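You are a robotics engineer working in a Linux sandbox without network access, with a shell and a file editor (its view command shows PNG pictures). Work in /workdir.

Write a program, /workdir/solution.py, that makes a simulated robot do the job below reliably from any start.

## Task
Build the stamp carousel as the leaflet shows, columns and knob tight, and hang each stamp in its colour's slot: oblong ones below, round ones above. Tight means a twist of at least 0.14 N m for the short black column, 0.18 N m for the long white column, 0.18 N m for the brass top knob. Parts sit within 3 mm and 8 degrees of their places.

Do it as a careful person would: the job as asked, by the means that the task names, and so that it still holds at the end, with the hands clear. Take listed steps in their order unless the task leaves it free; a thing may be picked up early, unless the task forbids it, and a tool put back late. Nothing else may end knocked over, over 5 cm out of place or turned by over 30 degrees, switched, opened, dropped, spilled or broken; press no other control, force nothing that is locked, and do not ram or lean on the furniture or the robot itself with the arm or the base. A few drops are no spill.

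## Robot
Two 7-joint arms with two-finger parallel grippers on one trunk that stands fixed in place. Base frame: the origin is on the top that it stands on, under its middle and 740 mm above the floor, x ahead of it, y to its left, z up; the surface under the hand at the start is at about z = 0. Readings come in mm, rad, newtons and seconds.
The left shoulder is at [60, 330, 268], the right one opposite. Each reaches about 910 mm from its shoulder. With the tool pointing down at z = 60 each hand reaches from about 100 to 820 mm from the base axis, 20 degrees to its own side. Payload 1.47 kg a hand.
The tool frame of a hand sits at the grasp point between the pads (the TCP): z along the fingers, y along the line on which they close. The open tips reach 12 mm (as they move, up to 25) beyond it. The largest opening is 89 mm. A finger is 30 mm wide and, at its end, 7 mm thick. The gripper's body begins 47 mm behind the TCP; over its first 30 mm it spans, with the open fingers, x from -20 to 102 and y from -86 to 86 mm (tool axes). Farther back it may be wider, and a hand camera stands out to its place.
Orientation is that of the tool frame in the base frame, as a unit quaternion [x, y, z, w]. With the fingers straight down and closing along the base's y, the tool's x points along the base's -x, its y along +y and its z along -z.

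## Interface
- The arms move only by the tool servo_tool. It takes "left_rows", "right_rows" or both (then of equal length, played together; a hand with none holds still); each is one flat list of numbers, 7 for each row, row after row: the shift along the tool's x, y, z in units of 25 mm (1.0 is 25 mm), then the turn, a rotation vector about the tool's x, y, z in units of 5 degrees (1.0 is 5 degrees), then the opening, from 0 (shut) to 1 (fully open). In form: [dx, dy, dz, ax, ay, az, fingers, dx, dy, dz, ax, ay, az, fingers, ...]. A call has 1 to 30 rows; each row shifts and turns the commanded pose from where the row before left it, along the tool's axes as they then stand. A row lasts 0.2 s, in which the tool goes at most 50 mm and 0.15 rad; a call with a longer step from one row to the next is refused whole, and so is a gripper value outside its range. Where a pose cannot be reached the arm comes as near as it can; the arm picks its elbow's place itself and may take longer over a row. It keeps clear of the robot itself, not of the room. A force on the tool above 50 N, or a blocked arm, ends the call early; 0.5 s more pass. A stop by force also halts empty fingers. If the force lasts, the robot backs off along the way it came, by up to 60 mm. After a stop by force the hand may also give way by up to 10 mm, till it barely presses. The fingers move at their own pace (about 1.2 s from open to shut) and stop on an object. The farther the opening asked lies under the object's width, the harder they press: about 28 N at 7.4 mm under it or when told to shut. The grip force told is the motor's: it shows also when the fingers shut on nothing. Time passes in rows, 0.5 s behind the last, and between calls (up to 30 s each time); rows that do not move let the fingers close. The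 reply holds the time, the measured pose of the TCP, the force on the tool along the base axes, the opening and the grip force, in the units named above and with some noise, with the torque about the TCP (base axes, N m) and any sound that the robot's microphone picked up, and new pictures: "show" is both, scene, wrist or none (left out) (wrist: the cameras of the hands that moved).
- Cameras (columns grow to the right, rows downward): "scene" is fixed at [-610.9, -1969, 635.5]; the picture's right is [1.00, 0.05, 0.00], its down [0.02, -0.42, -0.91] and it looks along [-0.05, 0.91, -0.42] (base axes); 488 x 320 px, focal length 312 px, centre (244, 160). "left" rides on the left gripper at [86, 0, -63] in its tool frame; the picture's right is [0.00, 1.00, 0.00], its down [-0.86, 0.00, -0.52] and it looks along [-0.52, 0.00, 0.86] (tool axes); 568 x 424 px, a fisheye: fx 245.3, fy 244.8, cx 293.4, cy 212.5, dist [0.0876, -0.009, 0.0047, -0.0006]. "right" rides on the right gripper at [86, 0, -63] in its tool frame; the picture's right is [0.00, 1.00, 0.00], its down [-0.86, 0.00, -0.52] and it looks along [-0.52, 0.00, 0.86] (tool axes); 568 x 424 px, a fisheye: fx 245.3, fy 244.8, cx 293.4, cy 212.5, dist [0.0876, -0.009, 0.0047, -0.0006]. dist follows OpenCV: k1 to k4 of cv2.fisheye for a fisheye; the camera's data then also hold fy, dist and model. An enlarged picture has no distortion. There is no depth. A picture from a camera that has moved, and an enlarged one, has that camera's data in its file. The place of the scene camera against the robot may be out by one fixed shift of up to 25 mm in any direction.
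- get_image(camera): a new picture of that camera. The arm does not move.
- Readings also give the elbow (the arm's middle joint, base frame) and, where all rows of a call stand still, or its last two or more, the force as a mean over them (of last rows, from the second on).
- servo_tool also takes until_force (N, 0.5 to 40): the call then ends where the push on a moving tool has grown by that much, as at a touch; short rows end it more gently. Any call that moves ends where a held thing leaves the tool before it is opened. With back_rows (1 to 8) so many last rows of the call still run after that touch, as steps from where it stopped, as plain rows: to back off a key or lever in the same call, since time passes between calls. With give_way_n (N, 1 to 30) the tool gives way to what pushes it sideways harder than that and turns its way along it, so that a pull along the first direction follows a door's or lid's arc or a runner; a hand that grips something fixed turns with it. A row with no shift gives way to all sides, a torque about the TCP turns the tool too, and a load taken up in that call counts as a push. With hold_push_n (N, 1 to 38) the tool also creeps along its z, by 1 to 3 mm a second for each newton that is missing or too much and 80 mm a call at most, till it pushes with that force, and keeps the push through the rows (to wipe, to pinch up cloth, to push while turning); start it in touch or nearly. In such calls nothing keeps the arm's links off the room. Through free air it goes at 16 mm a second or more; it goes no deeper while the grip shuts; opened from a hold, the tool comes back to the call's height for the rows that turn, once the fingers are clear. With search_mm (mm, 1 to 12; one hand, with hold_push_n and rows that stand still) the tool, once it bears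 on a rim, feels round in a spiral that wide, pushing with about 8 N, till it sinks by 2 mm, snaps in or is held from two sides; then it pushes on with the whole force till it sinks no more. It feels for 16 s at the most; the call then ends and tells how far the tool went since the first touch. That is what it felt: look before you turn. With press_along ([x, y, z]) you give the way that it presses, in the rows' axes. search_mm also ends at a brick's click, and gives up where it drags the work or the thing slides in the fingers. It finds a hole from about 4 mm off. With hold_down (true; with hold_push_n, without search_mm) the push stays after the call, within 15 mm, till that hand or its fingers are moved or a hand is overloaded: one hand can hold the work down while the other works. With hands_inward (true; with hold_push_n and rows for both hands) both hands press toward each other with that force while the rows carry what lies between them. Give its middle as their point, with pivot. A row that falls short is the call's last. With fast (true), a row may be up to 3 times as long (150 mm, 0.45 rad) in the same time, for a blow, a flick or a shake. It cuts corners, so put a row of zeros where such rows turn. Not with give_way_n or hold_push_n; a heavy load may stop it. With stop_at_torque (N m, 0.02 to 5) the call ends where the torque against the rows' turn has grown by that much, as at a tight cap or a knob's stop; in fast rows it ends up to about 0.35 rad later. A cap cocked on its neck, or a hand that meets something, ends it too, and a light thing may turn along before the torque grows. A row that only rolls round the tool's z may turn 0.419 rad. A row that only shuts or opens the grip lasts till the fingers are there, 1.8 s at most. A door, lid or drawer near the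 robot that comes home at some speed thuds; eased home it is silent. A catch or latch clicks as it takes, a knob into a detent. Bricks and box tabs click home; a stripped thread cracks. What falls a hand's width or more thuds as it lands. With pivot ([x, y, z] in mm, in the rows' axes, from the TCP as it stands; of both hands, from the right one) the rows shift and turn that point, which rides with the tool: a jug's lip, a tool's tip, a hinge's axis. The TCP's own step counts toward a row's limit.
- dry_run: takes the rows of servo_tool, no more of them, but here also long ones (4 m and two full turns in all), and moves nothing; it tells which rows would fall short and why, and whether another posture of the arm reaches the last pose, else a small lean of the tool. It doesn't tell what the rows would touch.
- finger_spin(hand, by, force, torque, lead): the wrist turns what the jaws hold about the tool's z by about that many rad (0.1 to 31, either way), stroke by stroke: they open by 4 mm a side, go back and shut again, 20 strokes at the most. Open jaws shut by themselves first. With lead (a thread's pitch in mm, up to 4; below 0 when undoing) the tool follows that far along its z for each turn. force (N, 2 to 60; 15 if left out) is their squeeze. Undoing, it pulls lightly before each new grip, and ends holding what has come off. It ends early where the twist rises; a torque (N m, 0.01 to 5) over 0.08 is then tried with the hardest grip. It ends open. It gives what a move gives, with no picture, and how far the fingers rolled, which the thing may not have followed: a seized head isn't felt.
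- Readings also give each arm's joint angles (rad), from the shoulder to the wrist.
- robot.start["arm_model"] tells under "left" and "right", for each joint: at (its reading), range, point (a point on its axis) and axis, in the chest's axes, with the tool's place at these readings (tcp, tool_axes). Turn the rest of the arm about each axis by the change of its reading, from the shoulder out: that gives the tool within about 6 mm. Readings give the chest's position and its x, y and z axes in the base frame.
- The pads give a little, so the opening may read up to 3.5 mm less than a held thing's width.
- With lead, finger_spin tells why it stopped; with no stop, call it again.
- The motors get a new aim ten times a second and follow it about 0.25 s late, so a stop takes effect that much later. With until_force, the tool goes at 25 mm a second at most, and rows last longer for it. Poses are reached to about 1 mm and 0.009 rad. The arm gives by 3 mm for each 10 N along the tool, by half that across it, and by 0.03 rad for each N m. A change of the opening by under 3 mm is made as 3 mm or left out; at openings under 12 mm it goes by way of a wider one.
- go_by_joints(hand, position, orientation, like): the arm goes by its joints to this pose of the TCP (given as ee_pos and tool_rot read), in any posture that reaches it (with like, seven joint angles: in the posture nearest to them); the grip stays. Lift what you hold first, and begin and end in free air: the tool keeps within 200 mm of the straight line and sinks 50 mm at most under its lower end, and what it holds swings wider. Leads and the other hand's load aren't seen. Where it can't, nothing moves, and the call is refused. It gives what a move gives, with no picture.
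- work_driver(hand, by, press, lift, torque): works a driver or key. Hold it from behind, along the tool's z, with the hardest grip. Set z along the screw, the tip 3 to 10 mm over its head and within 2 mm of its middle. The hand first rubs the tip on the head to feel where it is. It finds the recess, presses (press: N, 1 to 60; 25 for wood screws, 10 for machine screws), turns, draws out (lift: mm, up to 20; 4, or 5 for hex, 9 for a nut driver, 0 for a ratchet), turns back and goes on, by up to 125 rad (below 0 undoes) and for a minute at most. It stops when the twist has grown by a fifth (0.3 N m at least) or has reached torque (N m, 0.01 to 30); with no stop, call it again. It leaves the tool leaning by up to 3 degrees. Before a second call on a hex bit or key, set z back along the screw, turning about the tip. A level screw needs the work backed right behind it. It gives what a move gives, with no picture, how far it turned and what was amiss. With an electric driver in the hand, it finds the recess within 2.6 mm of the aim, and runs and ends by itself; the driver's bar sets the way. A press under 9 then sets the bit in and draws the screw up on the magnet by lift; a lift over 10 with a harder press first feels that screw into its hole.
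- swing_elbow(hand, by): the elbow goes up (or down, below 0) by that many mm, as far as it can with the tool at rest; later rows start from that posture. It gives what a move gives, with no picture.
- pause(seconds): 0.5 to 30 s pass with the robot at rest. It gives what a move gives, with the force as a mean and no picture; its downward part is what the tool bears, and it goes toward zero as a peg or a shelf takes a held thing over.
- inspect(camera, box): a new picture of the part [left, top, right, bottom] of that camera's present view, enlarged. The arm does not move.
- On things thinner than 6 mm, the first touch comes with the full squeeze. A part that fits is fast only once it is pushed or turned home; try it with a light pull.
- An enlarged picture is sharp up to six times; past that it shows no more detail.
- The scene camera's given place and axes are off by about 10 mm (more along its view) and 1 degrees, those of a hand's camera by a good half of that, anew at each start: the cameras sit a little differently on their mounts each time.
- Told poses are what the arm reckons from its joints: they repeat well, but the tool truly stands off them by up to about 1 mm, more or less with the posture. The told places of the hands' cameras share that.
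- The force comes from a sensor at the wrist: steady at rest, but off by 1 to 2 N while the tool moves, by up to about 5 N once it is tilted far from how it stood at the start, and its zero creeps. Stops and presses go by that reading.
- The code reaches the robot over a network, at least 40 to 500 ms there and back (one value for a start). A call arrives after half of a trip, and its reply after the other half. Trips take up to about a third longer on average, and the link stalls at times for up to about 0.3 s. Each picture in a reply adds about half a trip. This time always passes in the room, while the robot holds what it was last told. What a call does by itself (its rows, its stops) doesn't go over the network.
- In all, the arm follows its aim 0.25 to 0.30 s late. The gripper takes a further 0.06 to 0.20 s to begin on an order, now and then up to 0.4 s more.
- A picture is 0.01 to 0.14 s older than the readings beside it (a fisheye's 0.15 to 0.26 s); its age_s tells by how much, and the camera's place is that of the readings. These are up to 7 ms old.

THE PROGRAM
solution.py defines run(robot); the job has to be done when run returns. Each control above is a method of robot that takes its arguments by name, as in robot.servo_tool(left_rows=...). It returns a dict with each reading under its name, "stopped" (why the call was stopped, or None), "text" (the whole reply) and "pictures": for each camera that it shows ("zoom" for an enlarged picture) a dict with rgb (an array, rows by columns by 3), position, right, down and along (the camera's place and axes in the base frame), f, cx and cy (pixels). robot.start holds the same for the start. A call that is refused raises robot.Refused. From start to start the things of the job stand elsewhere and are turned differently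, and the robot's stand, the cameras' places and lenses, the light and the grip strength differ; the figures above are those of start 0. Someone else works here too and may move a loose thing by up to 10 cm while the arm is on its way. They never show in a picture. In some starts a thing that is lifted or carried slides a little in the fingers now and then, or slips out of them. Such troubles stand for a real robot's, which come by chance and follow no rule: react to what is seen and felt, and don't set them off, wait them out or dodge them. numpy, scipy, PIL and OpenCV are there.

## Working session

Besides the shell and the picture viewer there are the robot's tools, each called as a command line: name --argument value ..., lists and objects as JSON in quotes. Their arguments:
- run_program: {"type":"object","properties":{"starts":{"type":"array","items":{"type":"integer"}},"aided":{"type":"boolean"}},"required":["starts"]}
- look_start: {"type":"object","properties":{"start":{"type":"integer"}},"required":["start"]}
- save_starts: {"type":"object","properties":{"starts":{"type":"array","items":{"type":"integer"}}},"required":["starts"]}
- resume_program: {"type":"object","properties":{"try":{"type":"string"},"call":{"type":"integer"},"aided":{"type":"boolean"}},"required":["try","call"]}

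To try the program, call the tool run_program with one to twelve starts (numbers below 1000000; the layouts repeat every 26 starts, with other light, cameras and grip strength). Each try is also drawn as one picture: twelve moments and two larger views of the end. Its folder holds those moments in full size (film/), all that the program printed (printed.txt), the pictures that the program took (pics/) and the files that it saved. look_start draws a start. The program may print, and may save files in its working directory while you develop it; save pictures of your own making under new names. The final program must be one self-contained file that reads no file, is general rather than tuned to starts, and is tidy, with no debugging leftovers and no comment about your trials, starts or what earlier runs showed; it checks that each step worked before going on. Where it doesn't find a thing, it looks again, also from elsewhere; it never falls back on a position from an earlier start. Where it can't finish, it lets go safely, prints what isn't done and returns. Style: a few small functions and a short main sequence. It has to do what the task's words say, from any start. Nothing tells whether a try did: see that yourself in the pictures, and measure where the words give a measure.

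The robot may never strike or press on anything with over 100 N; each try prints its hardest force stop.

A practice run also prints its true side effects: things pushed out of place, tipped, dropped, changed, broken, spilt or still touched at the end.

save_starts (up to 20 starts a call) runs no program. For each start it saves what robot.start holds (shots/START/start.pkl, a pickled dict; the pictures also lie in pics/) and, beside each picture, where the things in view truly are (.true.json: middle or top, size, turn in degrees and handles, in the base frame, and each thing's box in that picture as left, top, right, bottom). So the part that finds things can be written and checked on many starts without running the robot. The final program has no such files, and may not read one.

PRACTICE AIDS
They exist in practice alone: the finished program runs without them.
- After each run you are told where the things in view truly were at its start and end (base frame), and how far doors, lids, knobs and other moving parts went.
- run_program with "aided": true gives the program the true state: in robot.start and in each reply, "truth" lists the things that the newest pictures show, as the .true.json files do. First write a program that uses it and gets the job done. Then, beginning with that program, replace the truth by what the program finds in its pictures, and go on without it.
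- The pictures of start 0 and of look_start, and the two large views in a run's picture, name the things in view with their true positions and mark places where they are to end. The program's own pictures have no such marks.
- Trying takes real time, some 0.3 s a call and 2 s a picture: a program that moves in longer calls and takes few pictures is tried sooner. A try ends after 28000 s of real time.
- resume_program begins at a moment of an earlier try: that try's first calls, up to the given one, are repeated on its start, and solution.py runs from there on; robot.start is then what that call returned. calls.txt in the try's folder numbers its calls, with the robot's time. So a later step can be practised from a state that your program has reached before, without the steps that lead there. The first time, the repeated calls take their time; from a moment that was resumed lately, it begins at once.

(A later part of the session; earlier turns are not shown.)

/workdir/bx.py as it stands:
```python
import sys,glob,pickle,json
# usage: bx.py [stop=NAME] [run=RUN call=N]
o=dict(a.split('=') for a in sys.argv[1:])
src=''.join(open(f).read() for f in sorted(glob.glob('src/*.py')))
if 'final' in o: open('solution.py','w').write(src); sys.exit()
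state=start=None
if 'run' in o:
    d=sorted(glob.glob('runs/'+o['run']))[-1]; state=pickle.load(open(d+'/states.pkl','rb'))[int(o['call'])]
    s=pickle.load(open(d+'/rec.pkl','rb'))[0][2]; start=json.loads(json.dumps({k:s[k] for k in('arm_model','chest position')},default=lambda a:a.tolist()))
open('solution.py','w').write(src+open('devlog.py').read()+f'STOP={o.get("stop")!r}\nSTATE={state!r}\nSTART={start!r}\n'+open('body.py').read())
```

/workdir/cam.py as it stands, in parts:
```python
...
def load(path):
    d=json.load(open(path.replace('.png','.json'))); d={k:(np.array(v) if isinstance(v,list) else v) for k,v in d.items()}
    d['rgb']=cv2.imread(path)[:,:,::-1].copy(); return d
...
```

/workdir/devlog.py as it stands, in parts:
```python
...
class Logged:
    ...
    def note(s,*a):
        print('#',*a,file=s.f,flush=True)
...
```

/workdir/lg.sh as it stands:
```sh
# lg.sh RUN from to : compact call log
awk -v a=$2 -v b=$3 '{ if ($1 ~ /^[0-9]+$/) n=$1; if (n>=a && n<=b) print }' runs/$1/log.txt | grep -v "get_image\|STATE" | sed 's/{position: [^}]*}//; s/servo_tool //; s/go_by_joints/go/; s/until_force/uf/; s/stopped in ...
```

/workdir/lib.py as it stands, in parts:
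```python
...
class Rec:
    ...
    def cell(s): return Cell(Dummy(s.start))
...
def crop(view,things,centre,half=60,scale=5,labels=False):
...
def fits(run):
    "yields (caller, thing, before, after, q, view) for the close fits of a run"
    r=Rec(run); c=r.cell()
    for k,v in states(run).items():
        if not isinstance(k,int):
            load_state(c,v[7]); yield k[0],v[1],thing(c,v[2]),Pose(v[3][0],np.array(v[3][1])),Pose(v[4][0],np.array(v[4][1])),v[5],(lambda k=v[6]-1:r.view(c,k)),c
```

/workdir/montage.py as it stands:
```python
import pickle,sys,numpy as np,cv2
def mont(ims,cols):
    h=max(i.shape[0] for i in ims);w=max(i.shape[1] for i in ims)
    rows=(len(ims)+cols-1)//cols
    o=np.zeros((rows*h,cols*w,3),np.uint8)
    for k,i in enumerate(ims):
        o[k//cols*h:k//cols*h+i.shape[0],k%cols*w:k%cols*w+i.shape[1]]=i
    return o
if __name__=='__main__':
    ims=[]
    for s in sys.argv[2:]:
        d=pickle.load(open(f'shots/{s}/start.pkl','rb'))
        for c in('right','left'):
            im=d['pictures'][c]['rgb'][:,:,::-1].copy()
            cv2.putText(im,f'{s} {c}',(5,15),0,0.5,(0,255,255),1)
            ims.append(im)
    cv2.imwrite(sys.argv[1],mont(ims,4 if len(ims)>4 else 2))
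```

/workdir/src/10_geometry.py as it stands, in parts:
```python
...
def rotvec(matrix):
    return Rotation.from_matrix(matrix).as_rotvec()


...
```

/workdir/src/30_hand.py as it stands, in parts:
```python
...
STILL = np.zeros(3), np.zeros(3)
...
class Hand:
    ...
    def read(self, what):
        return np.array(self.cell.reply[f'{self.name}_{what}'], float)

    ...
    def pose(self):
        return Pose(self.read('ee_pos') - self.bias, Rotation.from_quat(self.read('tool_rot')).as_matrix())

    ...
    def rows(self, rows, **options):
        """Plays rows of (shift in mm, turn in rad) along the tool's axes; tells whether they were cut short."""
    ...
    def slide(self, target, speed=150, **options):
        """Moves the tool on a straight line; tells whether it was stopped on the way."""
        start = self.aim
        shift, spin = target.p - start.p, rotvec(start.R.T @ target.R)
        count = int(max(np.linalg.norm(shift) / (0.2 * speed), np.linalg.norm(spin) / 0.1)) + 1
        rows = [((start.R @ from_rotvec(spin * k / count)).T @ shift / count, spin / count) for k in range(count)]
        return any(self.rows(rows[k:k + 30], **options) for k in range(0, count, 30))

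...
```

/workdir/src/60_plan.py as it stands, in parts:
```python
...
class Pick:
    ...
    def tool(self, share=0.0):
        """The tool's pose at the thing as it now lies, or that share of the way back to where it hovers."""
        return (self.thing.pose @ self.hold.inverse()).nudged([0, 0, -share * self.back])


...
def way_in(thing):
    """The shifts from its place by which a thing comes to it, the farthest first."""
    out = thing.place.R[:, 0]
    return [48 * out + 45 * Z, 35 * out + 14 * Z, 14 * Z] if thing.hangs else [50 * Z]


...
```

```bash
cd /workdir; sh lg.sh 023_start7 196 240; echo ......; W=330 sh lg.sh 023_start7 378 400; tail -1 runs/023_start7/log.txt
```

```text
196 524.6 L {n:1,d:[0.8,-0.1,0.0],o:40,w:[0.0,0.0,1.0]} p[194.3,85.8,110.2] F[-0.4,-0.6,-0.3] w40.0
197 526.9 L {uf:3,n:2,d:[0.0,-0.0,41.0],o:40} p[193.8,85.9,68.7] F[-0.8,-0.5,-0.1] w40.0
# fit check_target orange oblong stamp q0.64 d[ 0.1 -0.2  0. ] w[0.  0.  0.2] at[193.9  85.8   0. ]
200 529.7 L {n:1,o:0} p[193.8,85.8,68.9] F[-0.5,-0.6,0.0] w22.0
201 531.1 L {n:4,d:[0.0,0.0,-85.0],o:0} p[194.1,86.2,153.9] F[-0.7,-0.6,-0.5] w22.0
# == seat orange oblong stamp left
202 533.5 go L  p[240.4,103.7,317.4] F[-0.3,-0.5,-0.4] w22.0 dq0.04 j[0.83,-0.66,0.05,2.36,0.03,1.44,1.21]
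203 535.9 go L  p[285.7,130.8,158.9] F[-0.4,-0.4,-0.3] w22.0 dq0.05 j[0.68,-0.5,0.04,2.72,0.03,0.93,2.53]
# fit check_hold orange oblong stamp q0.60 d[-2.1 -0.8  1.8] w[ 1.1 -0.9  0.4] at[284.6 127.3  88.7]
# fit check_carousel large disc q0.74 d[-1.8 -0.   0. ] w[0.  0.  1.1] at[315.9  13.6  86. ]
206 538.2 L {n:1,d:[0.4,-4.1,0.0],o:0,w:[0.0,-0.0,-1.0]} p[281.9,129.9,159.4] F[-0.4,-0.6,-0.4] w22.0
207 540.2 L {uf:3,n:2,d:[-13.1,0.1,31.0],o:0} p[285.6,117.4,128.2] F[-0.7,-0.6,-0.4] w22.0
208 541.8 L {uf:3,n:2,d:[-31.0,0.0,-0.1],o:0} p[289.9,101.7,128.6] F[-0.4,-0.6,-0.2] w22.0 TOUCH2
209 543.1 L {n:3,d:[16.6,0.2,-0.3],o:0} p[285.6,118.2,129.1] F[-0.4,-0.7,-0.4] w22.0
210 544.2 L {n:2,d:[13.1,-0.1,-31.0],o:0} p[282.1,130.4,159.7] F[-0.2,-0.8,-0.6] w22.0
# !! Trying again:the orange oblong stamp does not go into its place.
# == back_off 
211 545.2 L {n:2,d:[-0.0,0.0,-40.0],o:0} p[281.9,130.2,200.6] F[-0.4,-0.6,-0.4] w22.0
# == find_carousel 
212 546.9 L {n:5,d:[0.2,-0.1,-120.1],o:0} p[281.8,129.7,319.8] F[-0.2,-0.5,-0.2] w22.0
213 548.5 R {n:1,o:31} p[285.6,-451.8,355.8] F[-0.1,-0.2,-0.1] w30.8
214 552.3 go L  p[270.8,474.2,355.6] F[-0.3,-0.8,0.0] w22.0 dq0.02 j[-0.58,-0.75,-0.01,2.3,-0.01,1.59,0.01]
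215 555.8 go R  p[317.3,15.3,320.2] F[-0.1,0.0,-0.1] w30.8 dq0.06 j[0.87,-0.17,0.06,1.96,0.01,1.35,-2.37]
218 559.8 go R  p[316.9,14.3,319.8] F[-0.3,0.0,-0.1] w30.8 dq0.01 j[0.94,-0.17,-0.01,1.96,-0.0,1.35,-0.78]
221 563.9 go R  p[316.8,14.3,319.5] F[-0.3,-0.1,0.1] w30.8 dq0.04 j[0.89,-0.17,0.03,1.96,0.01,1.35,0.78]
224 567.9 go R  p[316.9,14.5,319.7] F[-0.3,-0.1,-0.2] w30.8 dq0.09 j[0.84,-0.17,0.08,1.96,0.02,1.35,2.35]
# == seat orange oblong stamp left
227 573.2 go R  p[285.7,-451.8,356.0] F[-0.3,0.2,0.0] w30.8 dq0.02 j[-0.48,-0.75,-0.01,2.3,-0.0,1.59,0.01]
228 577.0 go L  p[283.7,128.3,159.4] F[-0.2,-0.4,-0.7] w22.0 dq0.05 j[0.69,-0.5,0.04,2.72,0.03,0.93,2.55]
# fit check_hold orange oblong stamp q0.61 d[-1.4 -0.8  1.6] w[ 0.8 -0.5  0.2] at[282.8 126.1  89.3]
# fit check_carousel large disc q0.55 d[-1.2  1.6  0. ] w[0. 0. 1.] at[315.8  13.6  86. ]
231 579.3 L {n:1,d:[1.8,-2.8,0.0],o:0,w:[0.0,-0.0,-1.0]} p[280.5,129.7,159.5] F[-0.3,-0.4,-0.3] w22.0
232 581.3 L {uf:3,n:2,d:[-13.1,0.1,31.0],o:0} p[284.1,116.9,128.6] F[-0.5,-0.7,-0.2] w22.0
233 583.0 L {uf:3,n:2,d:[-31.0,0.0,-0.1],o:0} p[288.7,100.7,128.3] F[-0.6,-0.7,-0.2] w22.0 TOUCH2
234 584.3 L {n:3,d:[17.2,0.4,-0.6],o:0} p[284.3,117.5,129.0] F[-0.9,-0.8,-0.4] w22.0
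235 585.3 L {n:2,d:[13.1,-0.1,-31.0],o:0} p[280.3,130.1,159.9] F[-0.6,-0.7,-0.3] w22.0
# !! Trying again:the orange oblong stamp does not go into its place.
# == back_off 
236 586.4 L {n:2,d:[-0.0,-0.0,-40.0],o:0} p[280.7,130.1,200.4] F[-0.5,-0.5,-0.3] w22.0
# == find_carousel 
237 588.0 L {n:5,d:[0.2,-0.1,-120.1],o:0} p[280.1,129.7,320.8] F[-0.4,-0.6,-0.3] w22.0
238 588.9 R {n:1,o:31} p[285.7,-451.8,356.0] F[-0.5,0.0,-0.2] w30.8
239 592.7 go L  p[270.8,474.3,356.2] F[-0.4,-0.6,-0.3] w22.0 dq0.02 j[-0.58,-0.75,-0.01,2.3,-0.01,1.59,0.02]
240 596.2 go R  p[316.5,14.9,320.0] F[-0.2,0.0,-0.2] w30.8 dq0.03 j[0.9,-0.17,0.03,1.96,0.0,1.35,-2.36]
......
# fit check_hold teal oblong stamp q0.64 d[-0.7 -0.3  0.5] w[-0.6 -1.3 -0.1] at[261.4 -95.5  90.5]
# fit check_carousel large disc q0.72 d[ 1. -1.  0.] w[0. 0. 0.] at[316.4  10.4  86. ]
379 806.0 R {n:1,d:[0.5,-1.3,-0.0],o:0} p[263.4,-96.8,159.8] F[-0.6,0.2,0.0] w22.0
380 808.0 R {uf:3,n:2,d:[-13.0,-0.2,31.0],o:0} p[269.1,-85.4,129.1] F[-0.6,0.3,-0.1] w22.0
381 809.9 R {uf:3,n:2,d:[-31.0,-0.2,-0.0],o:0} p[283.3,-57.6,129.3] F[-0.4,0.2,-0.1] w22.0
382 811.7 R {uf:2.5,n:5,d:[-5.0,-0.0,-0.0],o:0} p[284.6,-54.3,129.0] F[-1.0,-0.4,-0.2] w22.0 TOUCH5
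383 812.6 R {n:1,d:[0.5,0.0,0.0],o:0} p[284.6,-54.3,129.0] F[-1.0,-0.2,-0.2] w22.0
384 814.8 R {uf:2,n:7,d:[-0.0,-0.1,15.5],o:0} p[284.7,-54.4,115.5] F[-0.6,0.2,0.8] w22.0 TOUCH7
385 816.1 R {n:1,o:31} p[284.7,-54.4,115.4] F[-0.5,0.2,0.2] w30.8
# == check_seat teal oblong stamp
388 818.5 R {n:2,d:[-0.0,-0.0,-51.0],o:31} p[284.6,-55.2,166.9] F[0.3,0.7,-0.3] w30.8
# fit check_carousel large disc q0.75 d[0.1 0.2 0. ] w[0.  0.  1.4] at[316.5  10.6  86. ]
# fit find_on_carousel teal oblong stamp q0.62 d[0.5 0.6 0. ] w[-0.2  2.9  1.2] at[284.3 -53.6  46.1]
# == take blue oblong stamp left at [ 121.8 -170.9   -0. ] open 40 hold axis [0.0, 0.0, -1.0] d 0
389 823.0 go R  p[285.5,-451.7,356.2] F[-0.4,0.3,0.0] w30.8 dq0.02 j[-0.48,-0.75,-0.01,2.3,-0.0,1.59,0.01]
390 824.1 L {n:1,o:40} p[271.3,474.0,355.6] F[-0.6,-0.5,0.2] w39.6
391 826.2 go L  p[293.0,223.9,355.6] F[-0.3,-0.6,0.0] w39.6 dq0.00 j[0.42,-0.75,0.0,2.3,0.0,1.59,-0.76]
REFUSED go ['left'] {'position':[121.8, -170.9, 110.0]} [1.45, 0.26, 0.0, 2.07, 0.0, 0.81, -1.52] it found no way there; nothing moved
392 827.7 go L  p[299.2,3.7,265.2] F[-0.6,-0.7,0.0] w39.6 dq0.01 j[0.94,-0.23,-0.0,2.18,0.0,1.21,-1.13]
REFUSED go ['left'] {'position':[121.8, -170.9, 110.0]} [1.45, 0.26, 0.0, 2.07, 0.0, 0.81, -1.52] it found no way there; nothing moved
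393 829.8 go L  p[231.1,-99.8,194.4] F[-0.7,-0.7,0.0] w39.6 dq0.13 j[1.06,0.01,0.13,2.12,-0.0,1.01,-1.32]
REFUSED go ['left'] {'position':[121.8, -170.9, 110.0]} [1.45, 0.26, 0.0, 2.07, 0.0, 0.81, -1.52] it found no way there; nothing moved
394 830.9 go L  p[180.9,-140.5,154.4] F[-0.5,-0.5,0.1] w39.6 dq0.01 j[1.25,0.14,0.07,2.1,-0.0,0.91,-1.42]
REFUSED go ['left'] {'position':[121.8, -170.9, 110.0]} [1.45, 0.26, 0.0, 2.07, 0.0, 0.81, -1.52] it found no way there; nothing moved
# !! Trying again:the left arm finds no way.
# == back_off 
395 832.9 L {n:2,d:[0.0,-0.0,-40.0],o:40} p[180.6,-140.5,182.7] F[-0.5,-0.6,-0.2] w39.6 left hand out of reach, approached as far as the arm can:row 2 (row 2:the arm would meet the other arm; short by 11.0 mm and 0.0 rad)
# == take blue oblong stamp left at [ 121.8 -170.9   -0. ] open 40 hold axis [0.0, 0.0, -1.0] d 0
396 834.0 L {n:1,o:40} p[180.7,-140.3,182.5] F[-0.5,-0.4,-0.1] w39.6
REFUSED go ['left'] {'position':[121.8, -170.9, 110.0]} [0.97, 0.3, 0.5, 2.06, -0.19, 0.82, -1.38] it found no way there; nothing moved
397 835.3 go L  p[156.3,-155.1,141.4] F[-0.5,-0.8,0.0] w39.6 dq0.03 j[1.14,0.2,0.26,2.06,-0.09,0.9,-1.41]
REFUSED go ['left'] {'position':[121.8, -170.9, 110.0]} [0.97, 0.3, 0.5, 2.06, -0.19, 0.82, -1.38] it found no way there; nothing moved
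REFUSED go ['left'] {'position':[140.1, -162.8, 123.6]} [1.06, 0.25, 0.38, 2.06, -0.14, 0.86, -1.39] it found no way there; nothing moved
398 836.4 go L  p[148.6,-159.0,131.6] F[-0.4,-0.5,0.1] w39.6 dq0.05 j[1.15,0.22,0.26,2.07,-0.1,0.88,-1.41]
REFUSED go ['left'] {'position':[140.1, -162.8, 123.6]} [1.06, 0.25, 0.38, 2.06, -0.14, 0.86, -1.39] it found no way there; nothing moved
# !! Trying again:the left arm finds no way.
# == back_off 
399 837.7 L {n:2,d:[0.0,-0.0,-40.0],o:40} p[147.3,-159.5,171.7] F[-0.4,-0.6,0.1] w39.6
# == take blue oblong stamp left at [ 121.8 -170.9   -0. ] open 40 hold axis [0.0, 0.0, -1.0] d 0
400 838.9 L {n:1,o:40} p[147.6,-159.6,171.6] F[-0.3,-0.7,0.1] w39.6
REFUSED go ['left'] {'position':[121.8, -170.9, 110.0]} [1.92, 0.3, -0.5, 2.06, 0.19, 0.82, -1.66] it found no way there; nothing moved
REFUSED go ['left'] {'position':[129.1, -163.9, 131.4]} [1.53, 0.23, -0.11, 2.04, 0.06, 0.9, -1.54] it found no way there; nothing moved
REFUSED go ['left'] {'position':[137.1, -161.8, 150.1]} [1.34, 0.2, 0.08, 2.03, -0.01, 0.94, -1.48] it found no way there; nothing moved
REFUSED go ['left'] {'position':[142.1, -160.7, 160.6]} [1.24, 0.18, 0.18, 2.02, -0.05, 0.96, -1.45] it found no way there; nothing moved
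# !! Trying again:the left arm finds no way.
# == back_off 
# real time 756
```

```bash
cd /workdir && T=1 W=200 sh lg.sh 023_start7 175 330 | grep -v " go \|back_off\|check_target" | grep "fit\|==\|uf:\|!!" | sed 's/oblong stamp//' | cut -c1-150
```

```text
# == seat red  right
# fit check_hold red  q0.76 d[ 1.2 -0.2  0.6] w[-0.4 -0.9 -0.1] at[377.6 117.6  90.7]
# fit check_carousel large disc q0.74 d[0.8 1.4 0. ] w[ 0.   0.  -0.1] at[317.6  13.7  86. ]
181 503.8 R {uf:3,n:2,d:[-13.0,-0.2,31.0],o:0} p[372.6,107.6,128.8] F[-0.4,0.0,-0.2] T[-0.01,-0.03,-0.01] w22.0
182 505.7 R {uf:3,n:2,d:[-31.0,-0.4,-0.0],o:0} p[357.3,81.0,128.9] F[-0.5,0.0,-0.5] T[-0.01,-0.07,0.0] w22.0
183 507.4 R {uf:2.5,n:5,d:[-5.0,-0.1,-0.0],o:0} p[354.2,77.4,128.3] F[-0.3,0.0,-0.1] T[-0.01,-0.04,-0.01] w22.0
184 509.6 R {uf:2,n:7,d:[-0.0,-0.0,15.5],o:0} p[354.6,77.1,115.5] F[-0.2,-0.1,0.5] T[0.01,-0.01,-0.01] w22.0 TOUCH7
# == check_seat red 
# fit check_carousel large disc q0.71 d[ 0.1 -0.   0. ] w[0.  0.  0.1] at[317.7  13.7  86. ]
# fit find_on_carousel red  q0.59 d[ 1.   0.2 -0.3] w[-0.   1.9 -0.3] at[353.2  75.9  45.7]
# == take orange  left at [193.4  86.6   0. ] open 40 hold axis [0.0, 0.0, -1.0] d -0
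197 526.9 L {uf:3,n:2,d:[0.0,-0.0,41.0],o:40} p[193.8,85.9,68.7] F[-0.8,-0.5,-0.1] T[0.08,-0.11,0.03] w40.0
# == seat orange  left
# fit check_hold orange  q0.60 d[-2.1 -0.8  1.8] w[ 1.1 -0.9  0.4] at[284.6 127.3  88.7]
# fit check_carousel large disc q0.74 d[-1.8 -0.   0. ] w[0.  0.  1.1] at[315.9  13.6  86. ]
207 540.2 L {uf:3,n:2,d:[-13.1,0.1,31.0],o:0} p[285.6,117.4,128.2] F[-0.7,-0.6,-0.4] T[0.1,-0.11,0.02] w22.0
208 541.8 L {uf:3,n:2,d:[-31.0,0.0,-0.1],o:0} p[289.9,101.7,128.6] F[-0.4,-0.6,-0.2] T[0.1,-0.06,0.01] w22.0 TOUCH2
# == find_carousel 
# == seat orange  left
# fit check_hold orange  q0.61 d[-1.4 -0.8  1.6] w[ 0.8 -0.5  0.2] at[282.8 126.1  89.3]
# fit check_carousel large disc q0.55 d[-1.2  1.6  0. ] w[0. 0. 1.] at[315.8  13.6  86. ]
232 581.3 L {uf:3,n:2,d:[-13.1,0.1,31.0],o:0} p[284.1,116.9,128.6] F[-0.5,-0.7,-0.2] T[0.11,-0.07,0.02] w22.0
233 583.0 L {uf:3,n:2,d:[-31.0,0.0,-0.1],o:0} p[288.7,100.7,128.3] F[-0.6,-0.7,-0.2] T[0.11,-0.09,0.02] w22.0 TOUCH2
# == find_carousel 
# == seat orange  left
# fit check_hold orange  q0.67 d[-1.4 -0.7  1.1] w[ 0.8 -0.2  0.5] at[281.  126.4  89.9]
# fit check_carousel large disc q0.60 d[-1.   1.6 -0. ] w[0.  0.  0.8] at[315.9  13.6  86. ]
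257 622.0 L {uf:3,n:2,d:[-13.1,0.1,31.0],o:0} p[282.7,116.9,128.8] F[-0.6,-0.4,-0.3] T[0.06,-0.08,0.03] w22.0
258 623.8 L {uf:3,n:2,d:[-31.0,0.0,-0.1],o:0} p[288.3,99.2,128.0] F[-0.6,-0.5,0.1] T[0.14,-0.1,0.02] w22.0 TOUCH2
# == find_carousel 
# == seat orange  left
# fit check_hold orange  q0.66 d[-1.1 -0.6  0.8] w[ 0.6 -0.2  0.5] at[280.2 126.1  89.6]
# fit check_carousel large disc q0.60 d[-1.2  1.6  0. ] w[0.  0.  0.6] at[315.8  13.5  86. ]
282 662.9 L {uf:3,n:2,d:[-13.1,0.1,31.0],o:0} p[282.7,116.8,128.5] F[-0.5,-0.6,0.0] T[0.1,-0.08,0.02] w22.0
283 664.6 L {uf:3,n:2,d:[-31.0,0.0,-0.1],o:0} p[287.5,99.3,128.1] F[-0.6,-0.8,-0.1] T[0.13,-0.09,0.02] w22.0 TOUCH2
# == find_carousel 
# == seat orange  left
# fit check_hold orange  q0.62 d[-2.2 -0.7  1.9] w[0.5 0.3 0.3] at[278.8 124.8  89. ]
# fit check_carousel large disc q0.62 d[-1.2  1.6  0. ] w[ 0.   0.  -0.3] at[315.8  13.5  86. ]
307 703.5 L {uf:3,n:2,d:[-13.1,0.1,31.0],o:0} p[282.6,116.6,128.4] F[-0.5,-0.3,0.2] T[0.05,-0.09,0.02] w22.0
308 705.5 L {uf:3,n:2,d:[-31.0,0.0,-0.1],o:0} p[292.3,86.8,128.7] F[1.1,0.8,0.2] T[0.12,-0.12,0.02] w22.0
309 707.1 L {uf:2.5,n:5,d:[-5.0,0.0,-0.0],o:0} p[293.7,83.1,127.9] F[-0.9,2.3,0.4] T[0.14,-0.11,0.02] w22.0
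310 708.5 L {uf:2,n:7,d:[-0.0,0.0,15.5],o:0} p[293.7,83.2,125.5] F[-0.6,0.7,0.2] T[0.11,-0.13,0.01] w22.0 TOUCH4
# == check_seat orange 
# fit check_carousel large disc q0.70 d[0.2 0.2 0. ] w[0. 0. 2.] at[315.9  13.6  86. ]
# fit find_on_carousel orange  q0.57 d[-0.8  0.9 -0.3] w[-0.5 -0.5  5.1] at[293.2  82.8  45.7]
# == take yellow  right at [ 244.8 -180.4    0. ] open 40 hold axis [0.0, 0.0, -1.0] d -0
321 723.8 R {uf:3,n:2,d:[0.0,-0.0,41.0],o:40} p[245.4,-179.4,69.2] F[-0.4,0.2,0.4] T[-0.05,-0.06,0.0] w39.6
# == seat yellow  right
# fit check_hold yellow  q0.66 d[-1.1  0.5  0.8] w[-0.1 -1.5 -0.4] at[209.   63.8  90.1]
# fit check_carousel large disc q0.70 d[-0.3 -1.4  0. ] w[ 0.   0.  -1.8] at[315.7  12.2  86. ]
```

```bash
cd /workdir && cat > t16.py <<'E'
from lib import *
ims=[]
for n,caller,t,a,b,q,view,c in fits('023_start7'):
    if caller=='check_carousel' and 200<n<320:
        v=view(); h=v.hand; items=[(t,b)]+([(h.load,h.pose@h.hold)] if h.load else [])
        print(n,h.name,b.p,np.degrees(b.yaw).round(1),round(q,2)); ims.append(crop(v,items,b@[0,0,0],150,2))
cv2.imwrite('v/a.png',mont(ims[:6],3))
E
python3 t16.py
```

```text
205 left [315.9  13.6  86. ] 61.3 0.74
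230 left [315.8  13.6  86. ] 62.0 0.55
255 left [315.9  13.6  86. ] 62.7 0.6
280 left [315.8  13.5  86. ] 63.1 0.6
305 left [315.8  13.5  86. ] 62.8 0.62
314 left [315.9  13.6  86. ] 64.8 0.7
```

View /workdir/v/a.png

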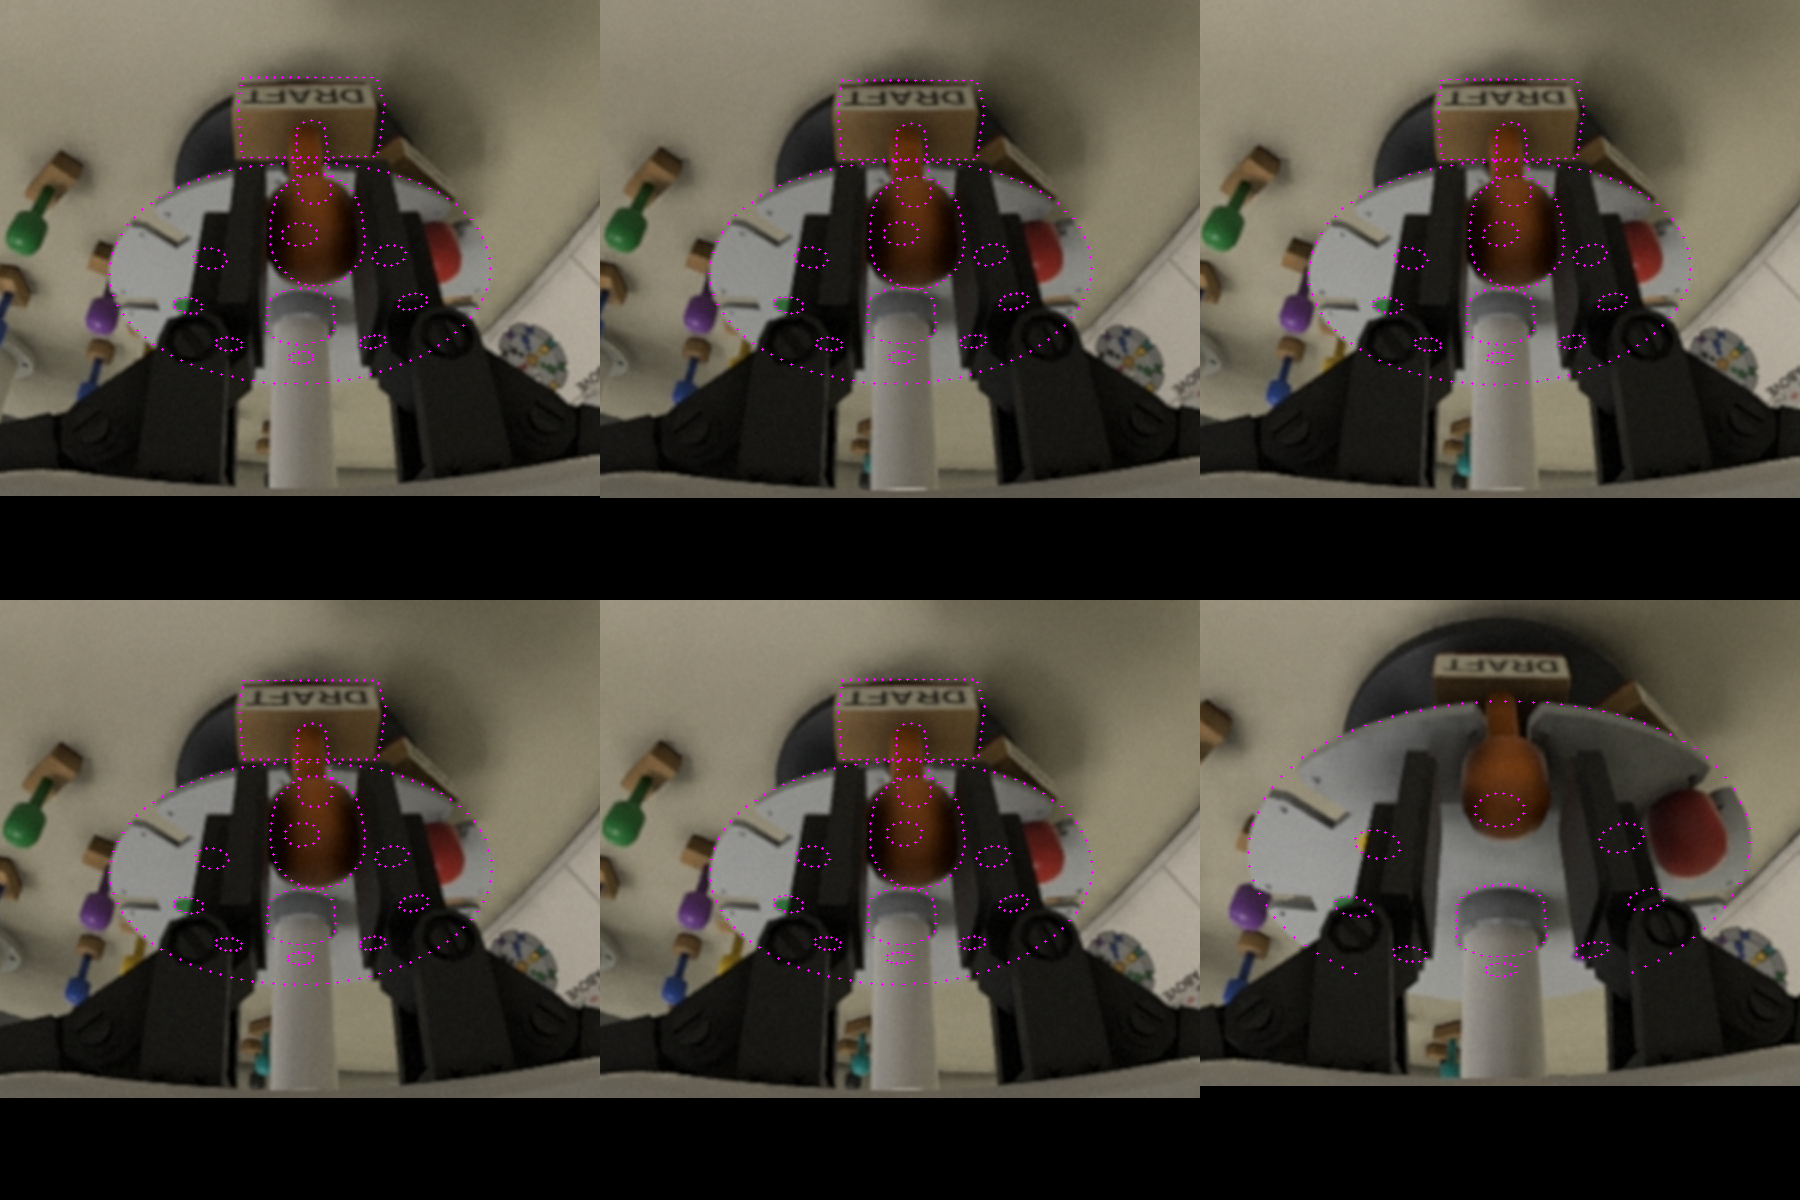

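```bash
cd /workdir && python3 - <<'E'
s=open('bx.py').read()
s=s.replace("+open('body.py').read())","+open('body.py').read()+(open(o['exp']).read() if 'exp' in o else ''))")
open('bx.py','w').write(s)
E
cat > e1.py <<'E'
def hang(cell, hand, tool):
    place=hand.load.place; out,side=place.R[:,0],place.R[:,1]; above,mouth,inside=way_in(hand.load); note=cell.robot.note
    def say(w):
        d=hand.pose.p-tool.p; F=hand.read('contact_force')
        note(f'X {w} r{d@out:.1f} t{d@side:.1f} z{d[2]:.1f} w{np.degrees(rotvec(hand.pose.R@tool.R.T)@place.R)} F{F@place.R}')
    for off,g in((0,2),(2.5,2),(-7,2),(0,1),(-7,1),(0,0),(-7,0)):
        hand.slide(tool+mouth+off*side); say(f'--- {off} {g}')
        if g:
            hand.slide(hand.aim-31*out,speed=20,until_force=6,give_way_n=g); say('in')
        else:
            hand.slide(hand.aim-31*out,until_force=3); say('in')
            hand.slide(hand.aim-out); say('lean')
            hand.slide(hand.aim-out); say('lean')
        hand.rows([STILL]*3); say('rest')
        hand.slide(hand.aim+((tool.p+mouth-hand.aim.p)@out)*out,speed=30)
    hand.slide(tool+above)
    raise SystemExit
E
python3 bx.py run=023_start7 call=201 exp=e1.py; grep -n "STATE 20[0-9]" runs/023_start7/log.txt; sed -n 200,203p runs/023_start7/calls.txt | cut -c1-100
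```

```text
234:# STATE 201
200 529.7 s servo_tool
201 531.1 s servo_tool
202 533.5 s go_by_joints
203 535.9 s go_by_joints
```

resume_program --try "023_start7" --call 201

```text
start 7: the program ran to its end; ended at 585 s after 38 calls; force stops 0; side effects: car orange oblong is still touched; picture: runs/024_start7/film.png
truly, at the start (base frame, mm): large slotted disc middle [257.0, 354.0, 8.0], turned 84.0 degrees; red oblong stamp middle [430.0, -187.0, 33.0], turned -13.0 degrees; orange oblong stamp middle [194.0, 87.0, 33.0], turned 25.0 degrees; yellow oblong stamp middle [246.0, -180.0, 33.0], turned -168.0 degrees; green oblong stamp middle [167.0, -26.0, 33.0], turned 60.0 degrees; teal oblong stamp middle [407.0, -381.0, 33.0], turned 60.0 degrees; blue oblong stamp middle [122.0, -171.0, 33.0], turned -80.0 degrees; purple oblong stamp middle [213.0, -99.0, 33.0], turned -13.0 degrees; black oblong stamp middle [421.0, -468.0, 33.0], turned -19.0 degrees; small slotted disc middle [535.0, 352.0, 8.0], turned -98.0 degrees; red round stamp middle [340.0, -368.0, 33.0], turned 26.0 degrees; white round stamp middle [192.0, -433.0, 33.0], turned -32.0 degrees; green round stamp middle [268.0, -273.0, 33.0], turned 70.0 degrees; yellow round stamp middle [468.0, -72.0, 33.0], turned -145.0 degrees; blue round stamp middle [199.0, -255.0, 33.0], turned -146.0 degrees; black round stamp middle [429.0, -319.0, 33.0], turned 55.0 degrees
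truly, at the end (base frame, mm): large slotted disc middle [318.0, 12.0, 94.0], turned 64.0 degrees; red oblong stamp middle [351.0, 79.0, 79.0], turned 154.0 degrees; orange oblong stamp middle [278.0, 138.0, 129.0], turned -156.0 degrees; yellow oblong stamp middle [246.0, -180.0, 33.0], turned -168.0 degrees; green oblong stamp middle [167.0, -26.0, 33.0], turned 60.0 degrees; teal oblong stamp middle [407.0, -381.0, 33.0], turned 60.0 degrees; blue oblong stamp middle [122.0, -171.0, 33.0], turned -80.0 degrees; purple oblong stamp middle [213.0, -99.0, 33.0], turned -13.0 degrees; black oblong stamp middle [421.0, -468.0, 33.0], turned -19.0 degrees; small slotted disc middle [535.0, 352.0, 8.0], turned -98.0 degrees; red round stamp middle [340.0, -368.0, 33.0], turned 26.0 degrees; white round stamp middle [192.0, -433.0, 33.0], turned -32.0 degrees; green round stamp middle [268.0, -273.0, 33.0], turned 70.0 degrees; yellow round stamp middle [468.0, -72.0, 33.0], turned -145.0 degrees; blue round stamp middle [199.0, -255.0, 33.0], turned -146.0 degrees; black round stamp middle [429.0, -319.0, 33.0], turned 55.0 degrees
```

```bash
cd /workdir; grep "^# X\|^# fit\|REFUSED\|Error" runs/024_start7/log.txt | cut -c1-150; grep "give_way" runs/024_start7/log.txt | cut -c1-330 | head -5
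```

```text
# fit check_hold orange oblong stamp q0.57 d[-2.4 -0.7  2.4] w[ 1.1 -0.5  0.6] at[285.2 127.5  88.4]
# fit check_carousel large disc q0.67 d[-1.6  0.2  0. ] w[0.  0.  1.8] at[316.1  13.9  86. ]
# X --- 0 2 r34.8 t-0.0 z14.2 w[ 0.2 -0.  -0.3] F[-0.1  0.6 -0.4]
# X in r3.2 t-0.3 z14.3 w[-0.3 -0.1 -0.3] F[ 0.1 -1.  -0.2]
# X rest r3.5 t-0.3 z14.2 w[-0.2 -0.  -0.2] F[-0.8 -0.9 -0.2]
# X --- 2.5 2 r35.4 t2.8 z13.4 w[-0.2 -0.1  0.3] F[-0.5  0.4 -0.1]
# X in r4.8 t1.7 z13.6 w[0.1 0.1 0.4] F[ 0.7 -1.4 -0.3]
# X rest r4.3 t2.1 z13.5 w[0.1 0.1 0.4] F[ 0.5 -1.5 -0.4]
# X --- -7 2 r34.3 t-6.4 z13.7 w[ 0.1 -0.2 -0.3] F[-0.4  0.7 -0.3]
# X in r16.0 t-5.1 z12.1 w[ 0.4 -0.7 -0. ] F[-0.5  0.8 -0.5]
# X rest r16.0 t-5.1 z12.2 w[ 0.4 -0.7 -0. ] F[-0.4  0.7 -0.4]
# X --- 0 1 r35.6 t0.5 z14.0 w[-0.4 -0.  -0.2] F[-0.4  0.7 -0.1]
# X in r4.4 t0.5 z14.1 w[-0.2 -0.  -0. ] F[-0.5  0.3 -0.4]
# X rest r4.6 t0.4 z14.2 w[-0.4 -0.  -0. ] F[-0.2  0.5 -0.2]
# X --- -7 1 r35.0 t-7.7 z13.6 w[ 0.1  0.3 -0. ] F[-0.2  0.7 -0.4]
# X in r12.7 t-7.5 z13.8 w[ 0.  0. -0.] F[-0.4  0.5 -0.4]
# X rest r12.8 t-7.6 z14.0 w[ 0.  0. -0.] F[-0.2  0.6 -0.4]
# X --- 0 0 r35.2 t-0.3 z14.2 w[ 0.  0. -0.] F[-0.3  0.4 -0.3]
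# X in r3.8 t-0.1 z14.6 w[ 0.  0. -0.] F[-0.3  0.5 -0.3]
# X lean r4.2 t-0.0 z14.5 w[ 0.  0. -0.] F[-0.   0.5 -0.2]
# X lean r2.5 t-0.1 z14.2 w[ 0.1 -0.2 -0. ] F[ 0.2  1.2 -0.2]
# X rest r2.5 t-0.2 z14.2 w[ 0.1 -0.2 -0. ] F[ 0.   1.5 -0.1]
# X --- -7 0 r35.2 t-7.6 z14.1 w[ 0.2 -0.  -0. ] F[-0.5  1.  -0.4]
# X in r11.3 t-6.8 z13.2 w[ 0.  0. -0.] F[-0.7  0.8 -0.1]
# X lean r10.4 t-7.4 z14.3 w[ 0.  0. -0.] F[-0.4  0.7 -0.4]
# X lean r9.0 t-7.4 z14.4 w[ 0.  0. -0.] F[-0.1  0.9 -0.4]
# X rest r9.2 t-7.5 z14.3 w[ 0.  0. -0.] F[-0.4  1.  -0.6]
7 541.6 servo_tool L {until_force: 6,give_way_n: 2,n: 8,d: [-31.0,0.0,-0.1],o: 0} p[294.1,87.3,129.2] F[0.9,0.4,-0.2] T[0.08,-0.12,0.02] w22.0
11 547.8 servo_tool L {until_force: 6,give_way_n: 2,n: 8,d: [-31.0,0.0,-0.1],o: 0} p[291.7,88.2,128.5] F[1.1,1.1,-0.3] T[0.11,-0.18,0.02] w22.0
15 553.7 servo_tool L {until_force: 6,give_way_n: 2,n: 8,d: [-31.0,0.0,-0.1],o: 0} p[295.0,100.9,127.0] F[-0.6,-0.7,-0.5] T[0.12,-0.09,0.01] w21.6 stopped in row 7 (left hand): TOUCH; 
19 559.5 servo_tool L {until_force: 6,give_way_n: 1,n: 8,d: [-31.0,0.0,-0.1],o: 0} p[293.0,88.2,129.0] F[-0.1,-0.6,-0.4] T[0.1,-0.01,0.02] w21.6
23 565.6 servo_tool L {until_force: 6,give_way_n: 1,n: 8,d: [-31.0,0.0,-0.1],o: 0} p[298.2,98.5,128.7] F[-0.4,-0.5,-0.4] T[0.08,-0.06,0.02] w21.6 stopped in row 8 (left hand): TOUCH; 
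```

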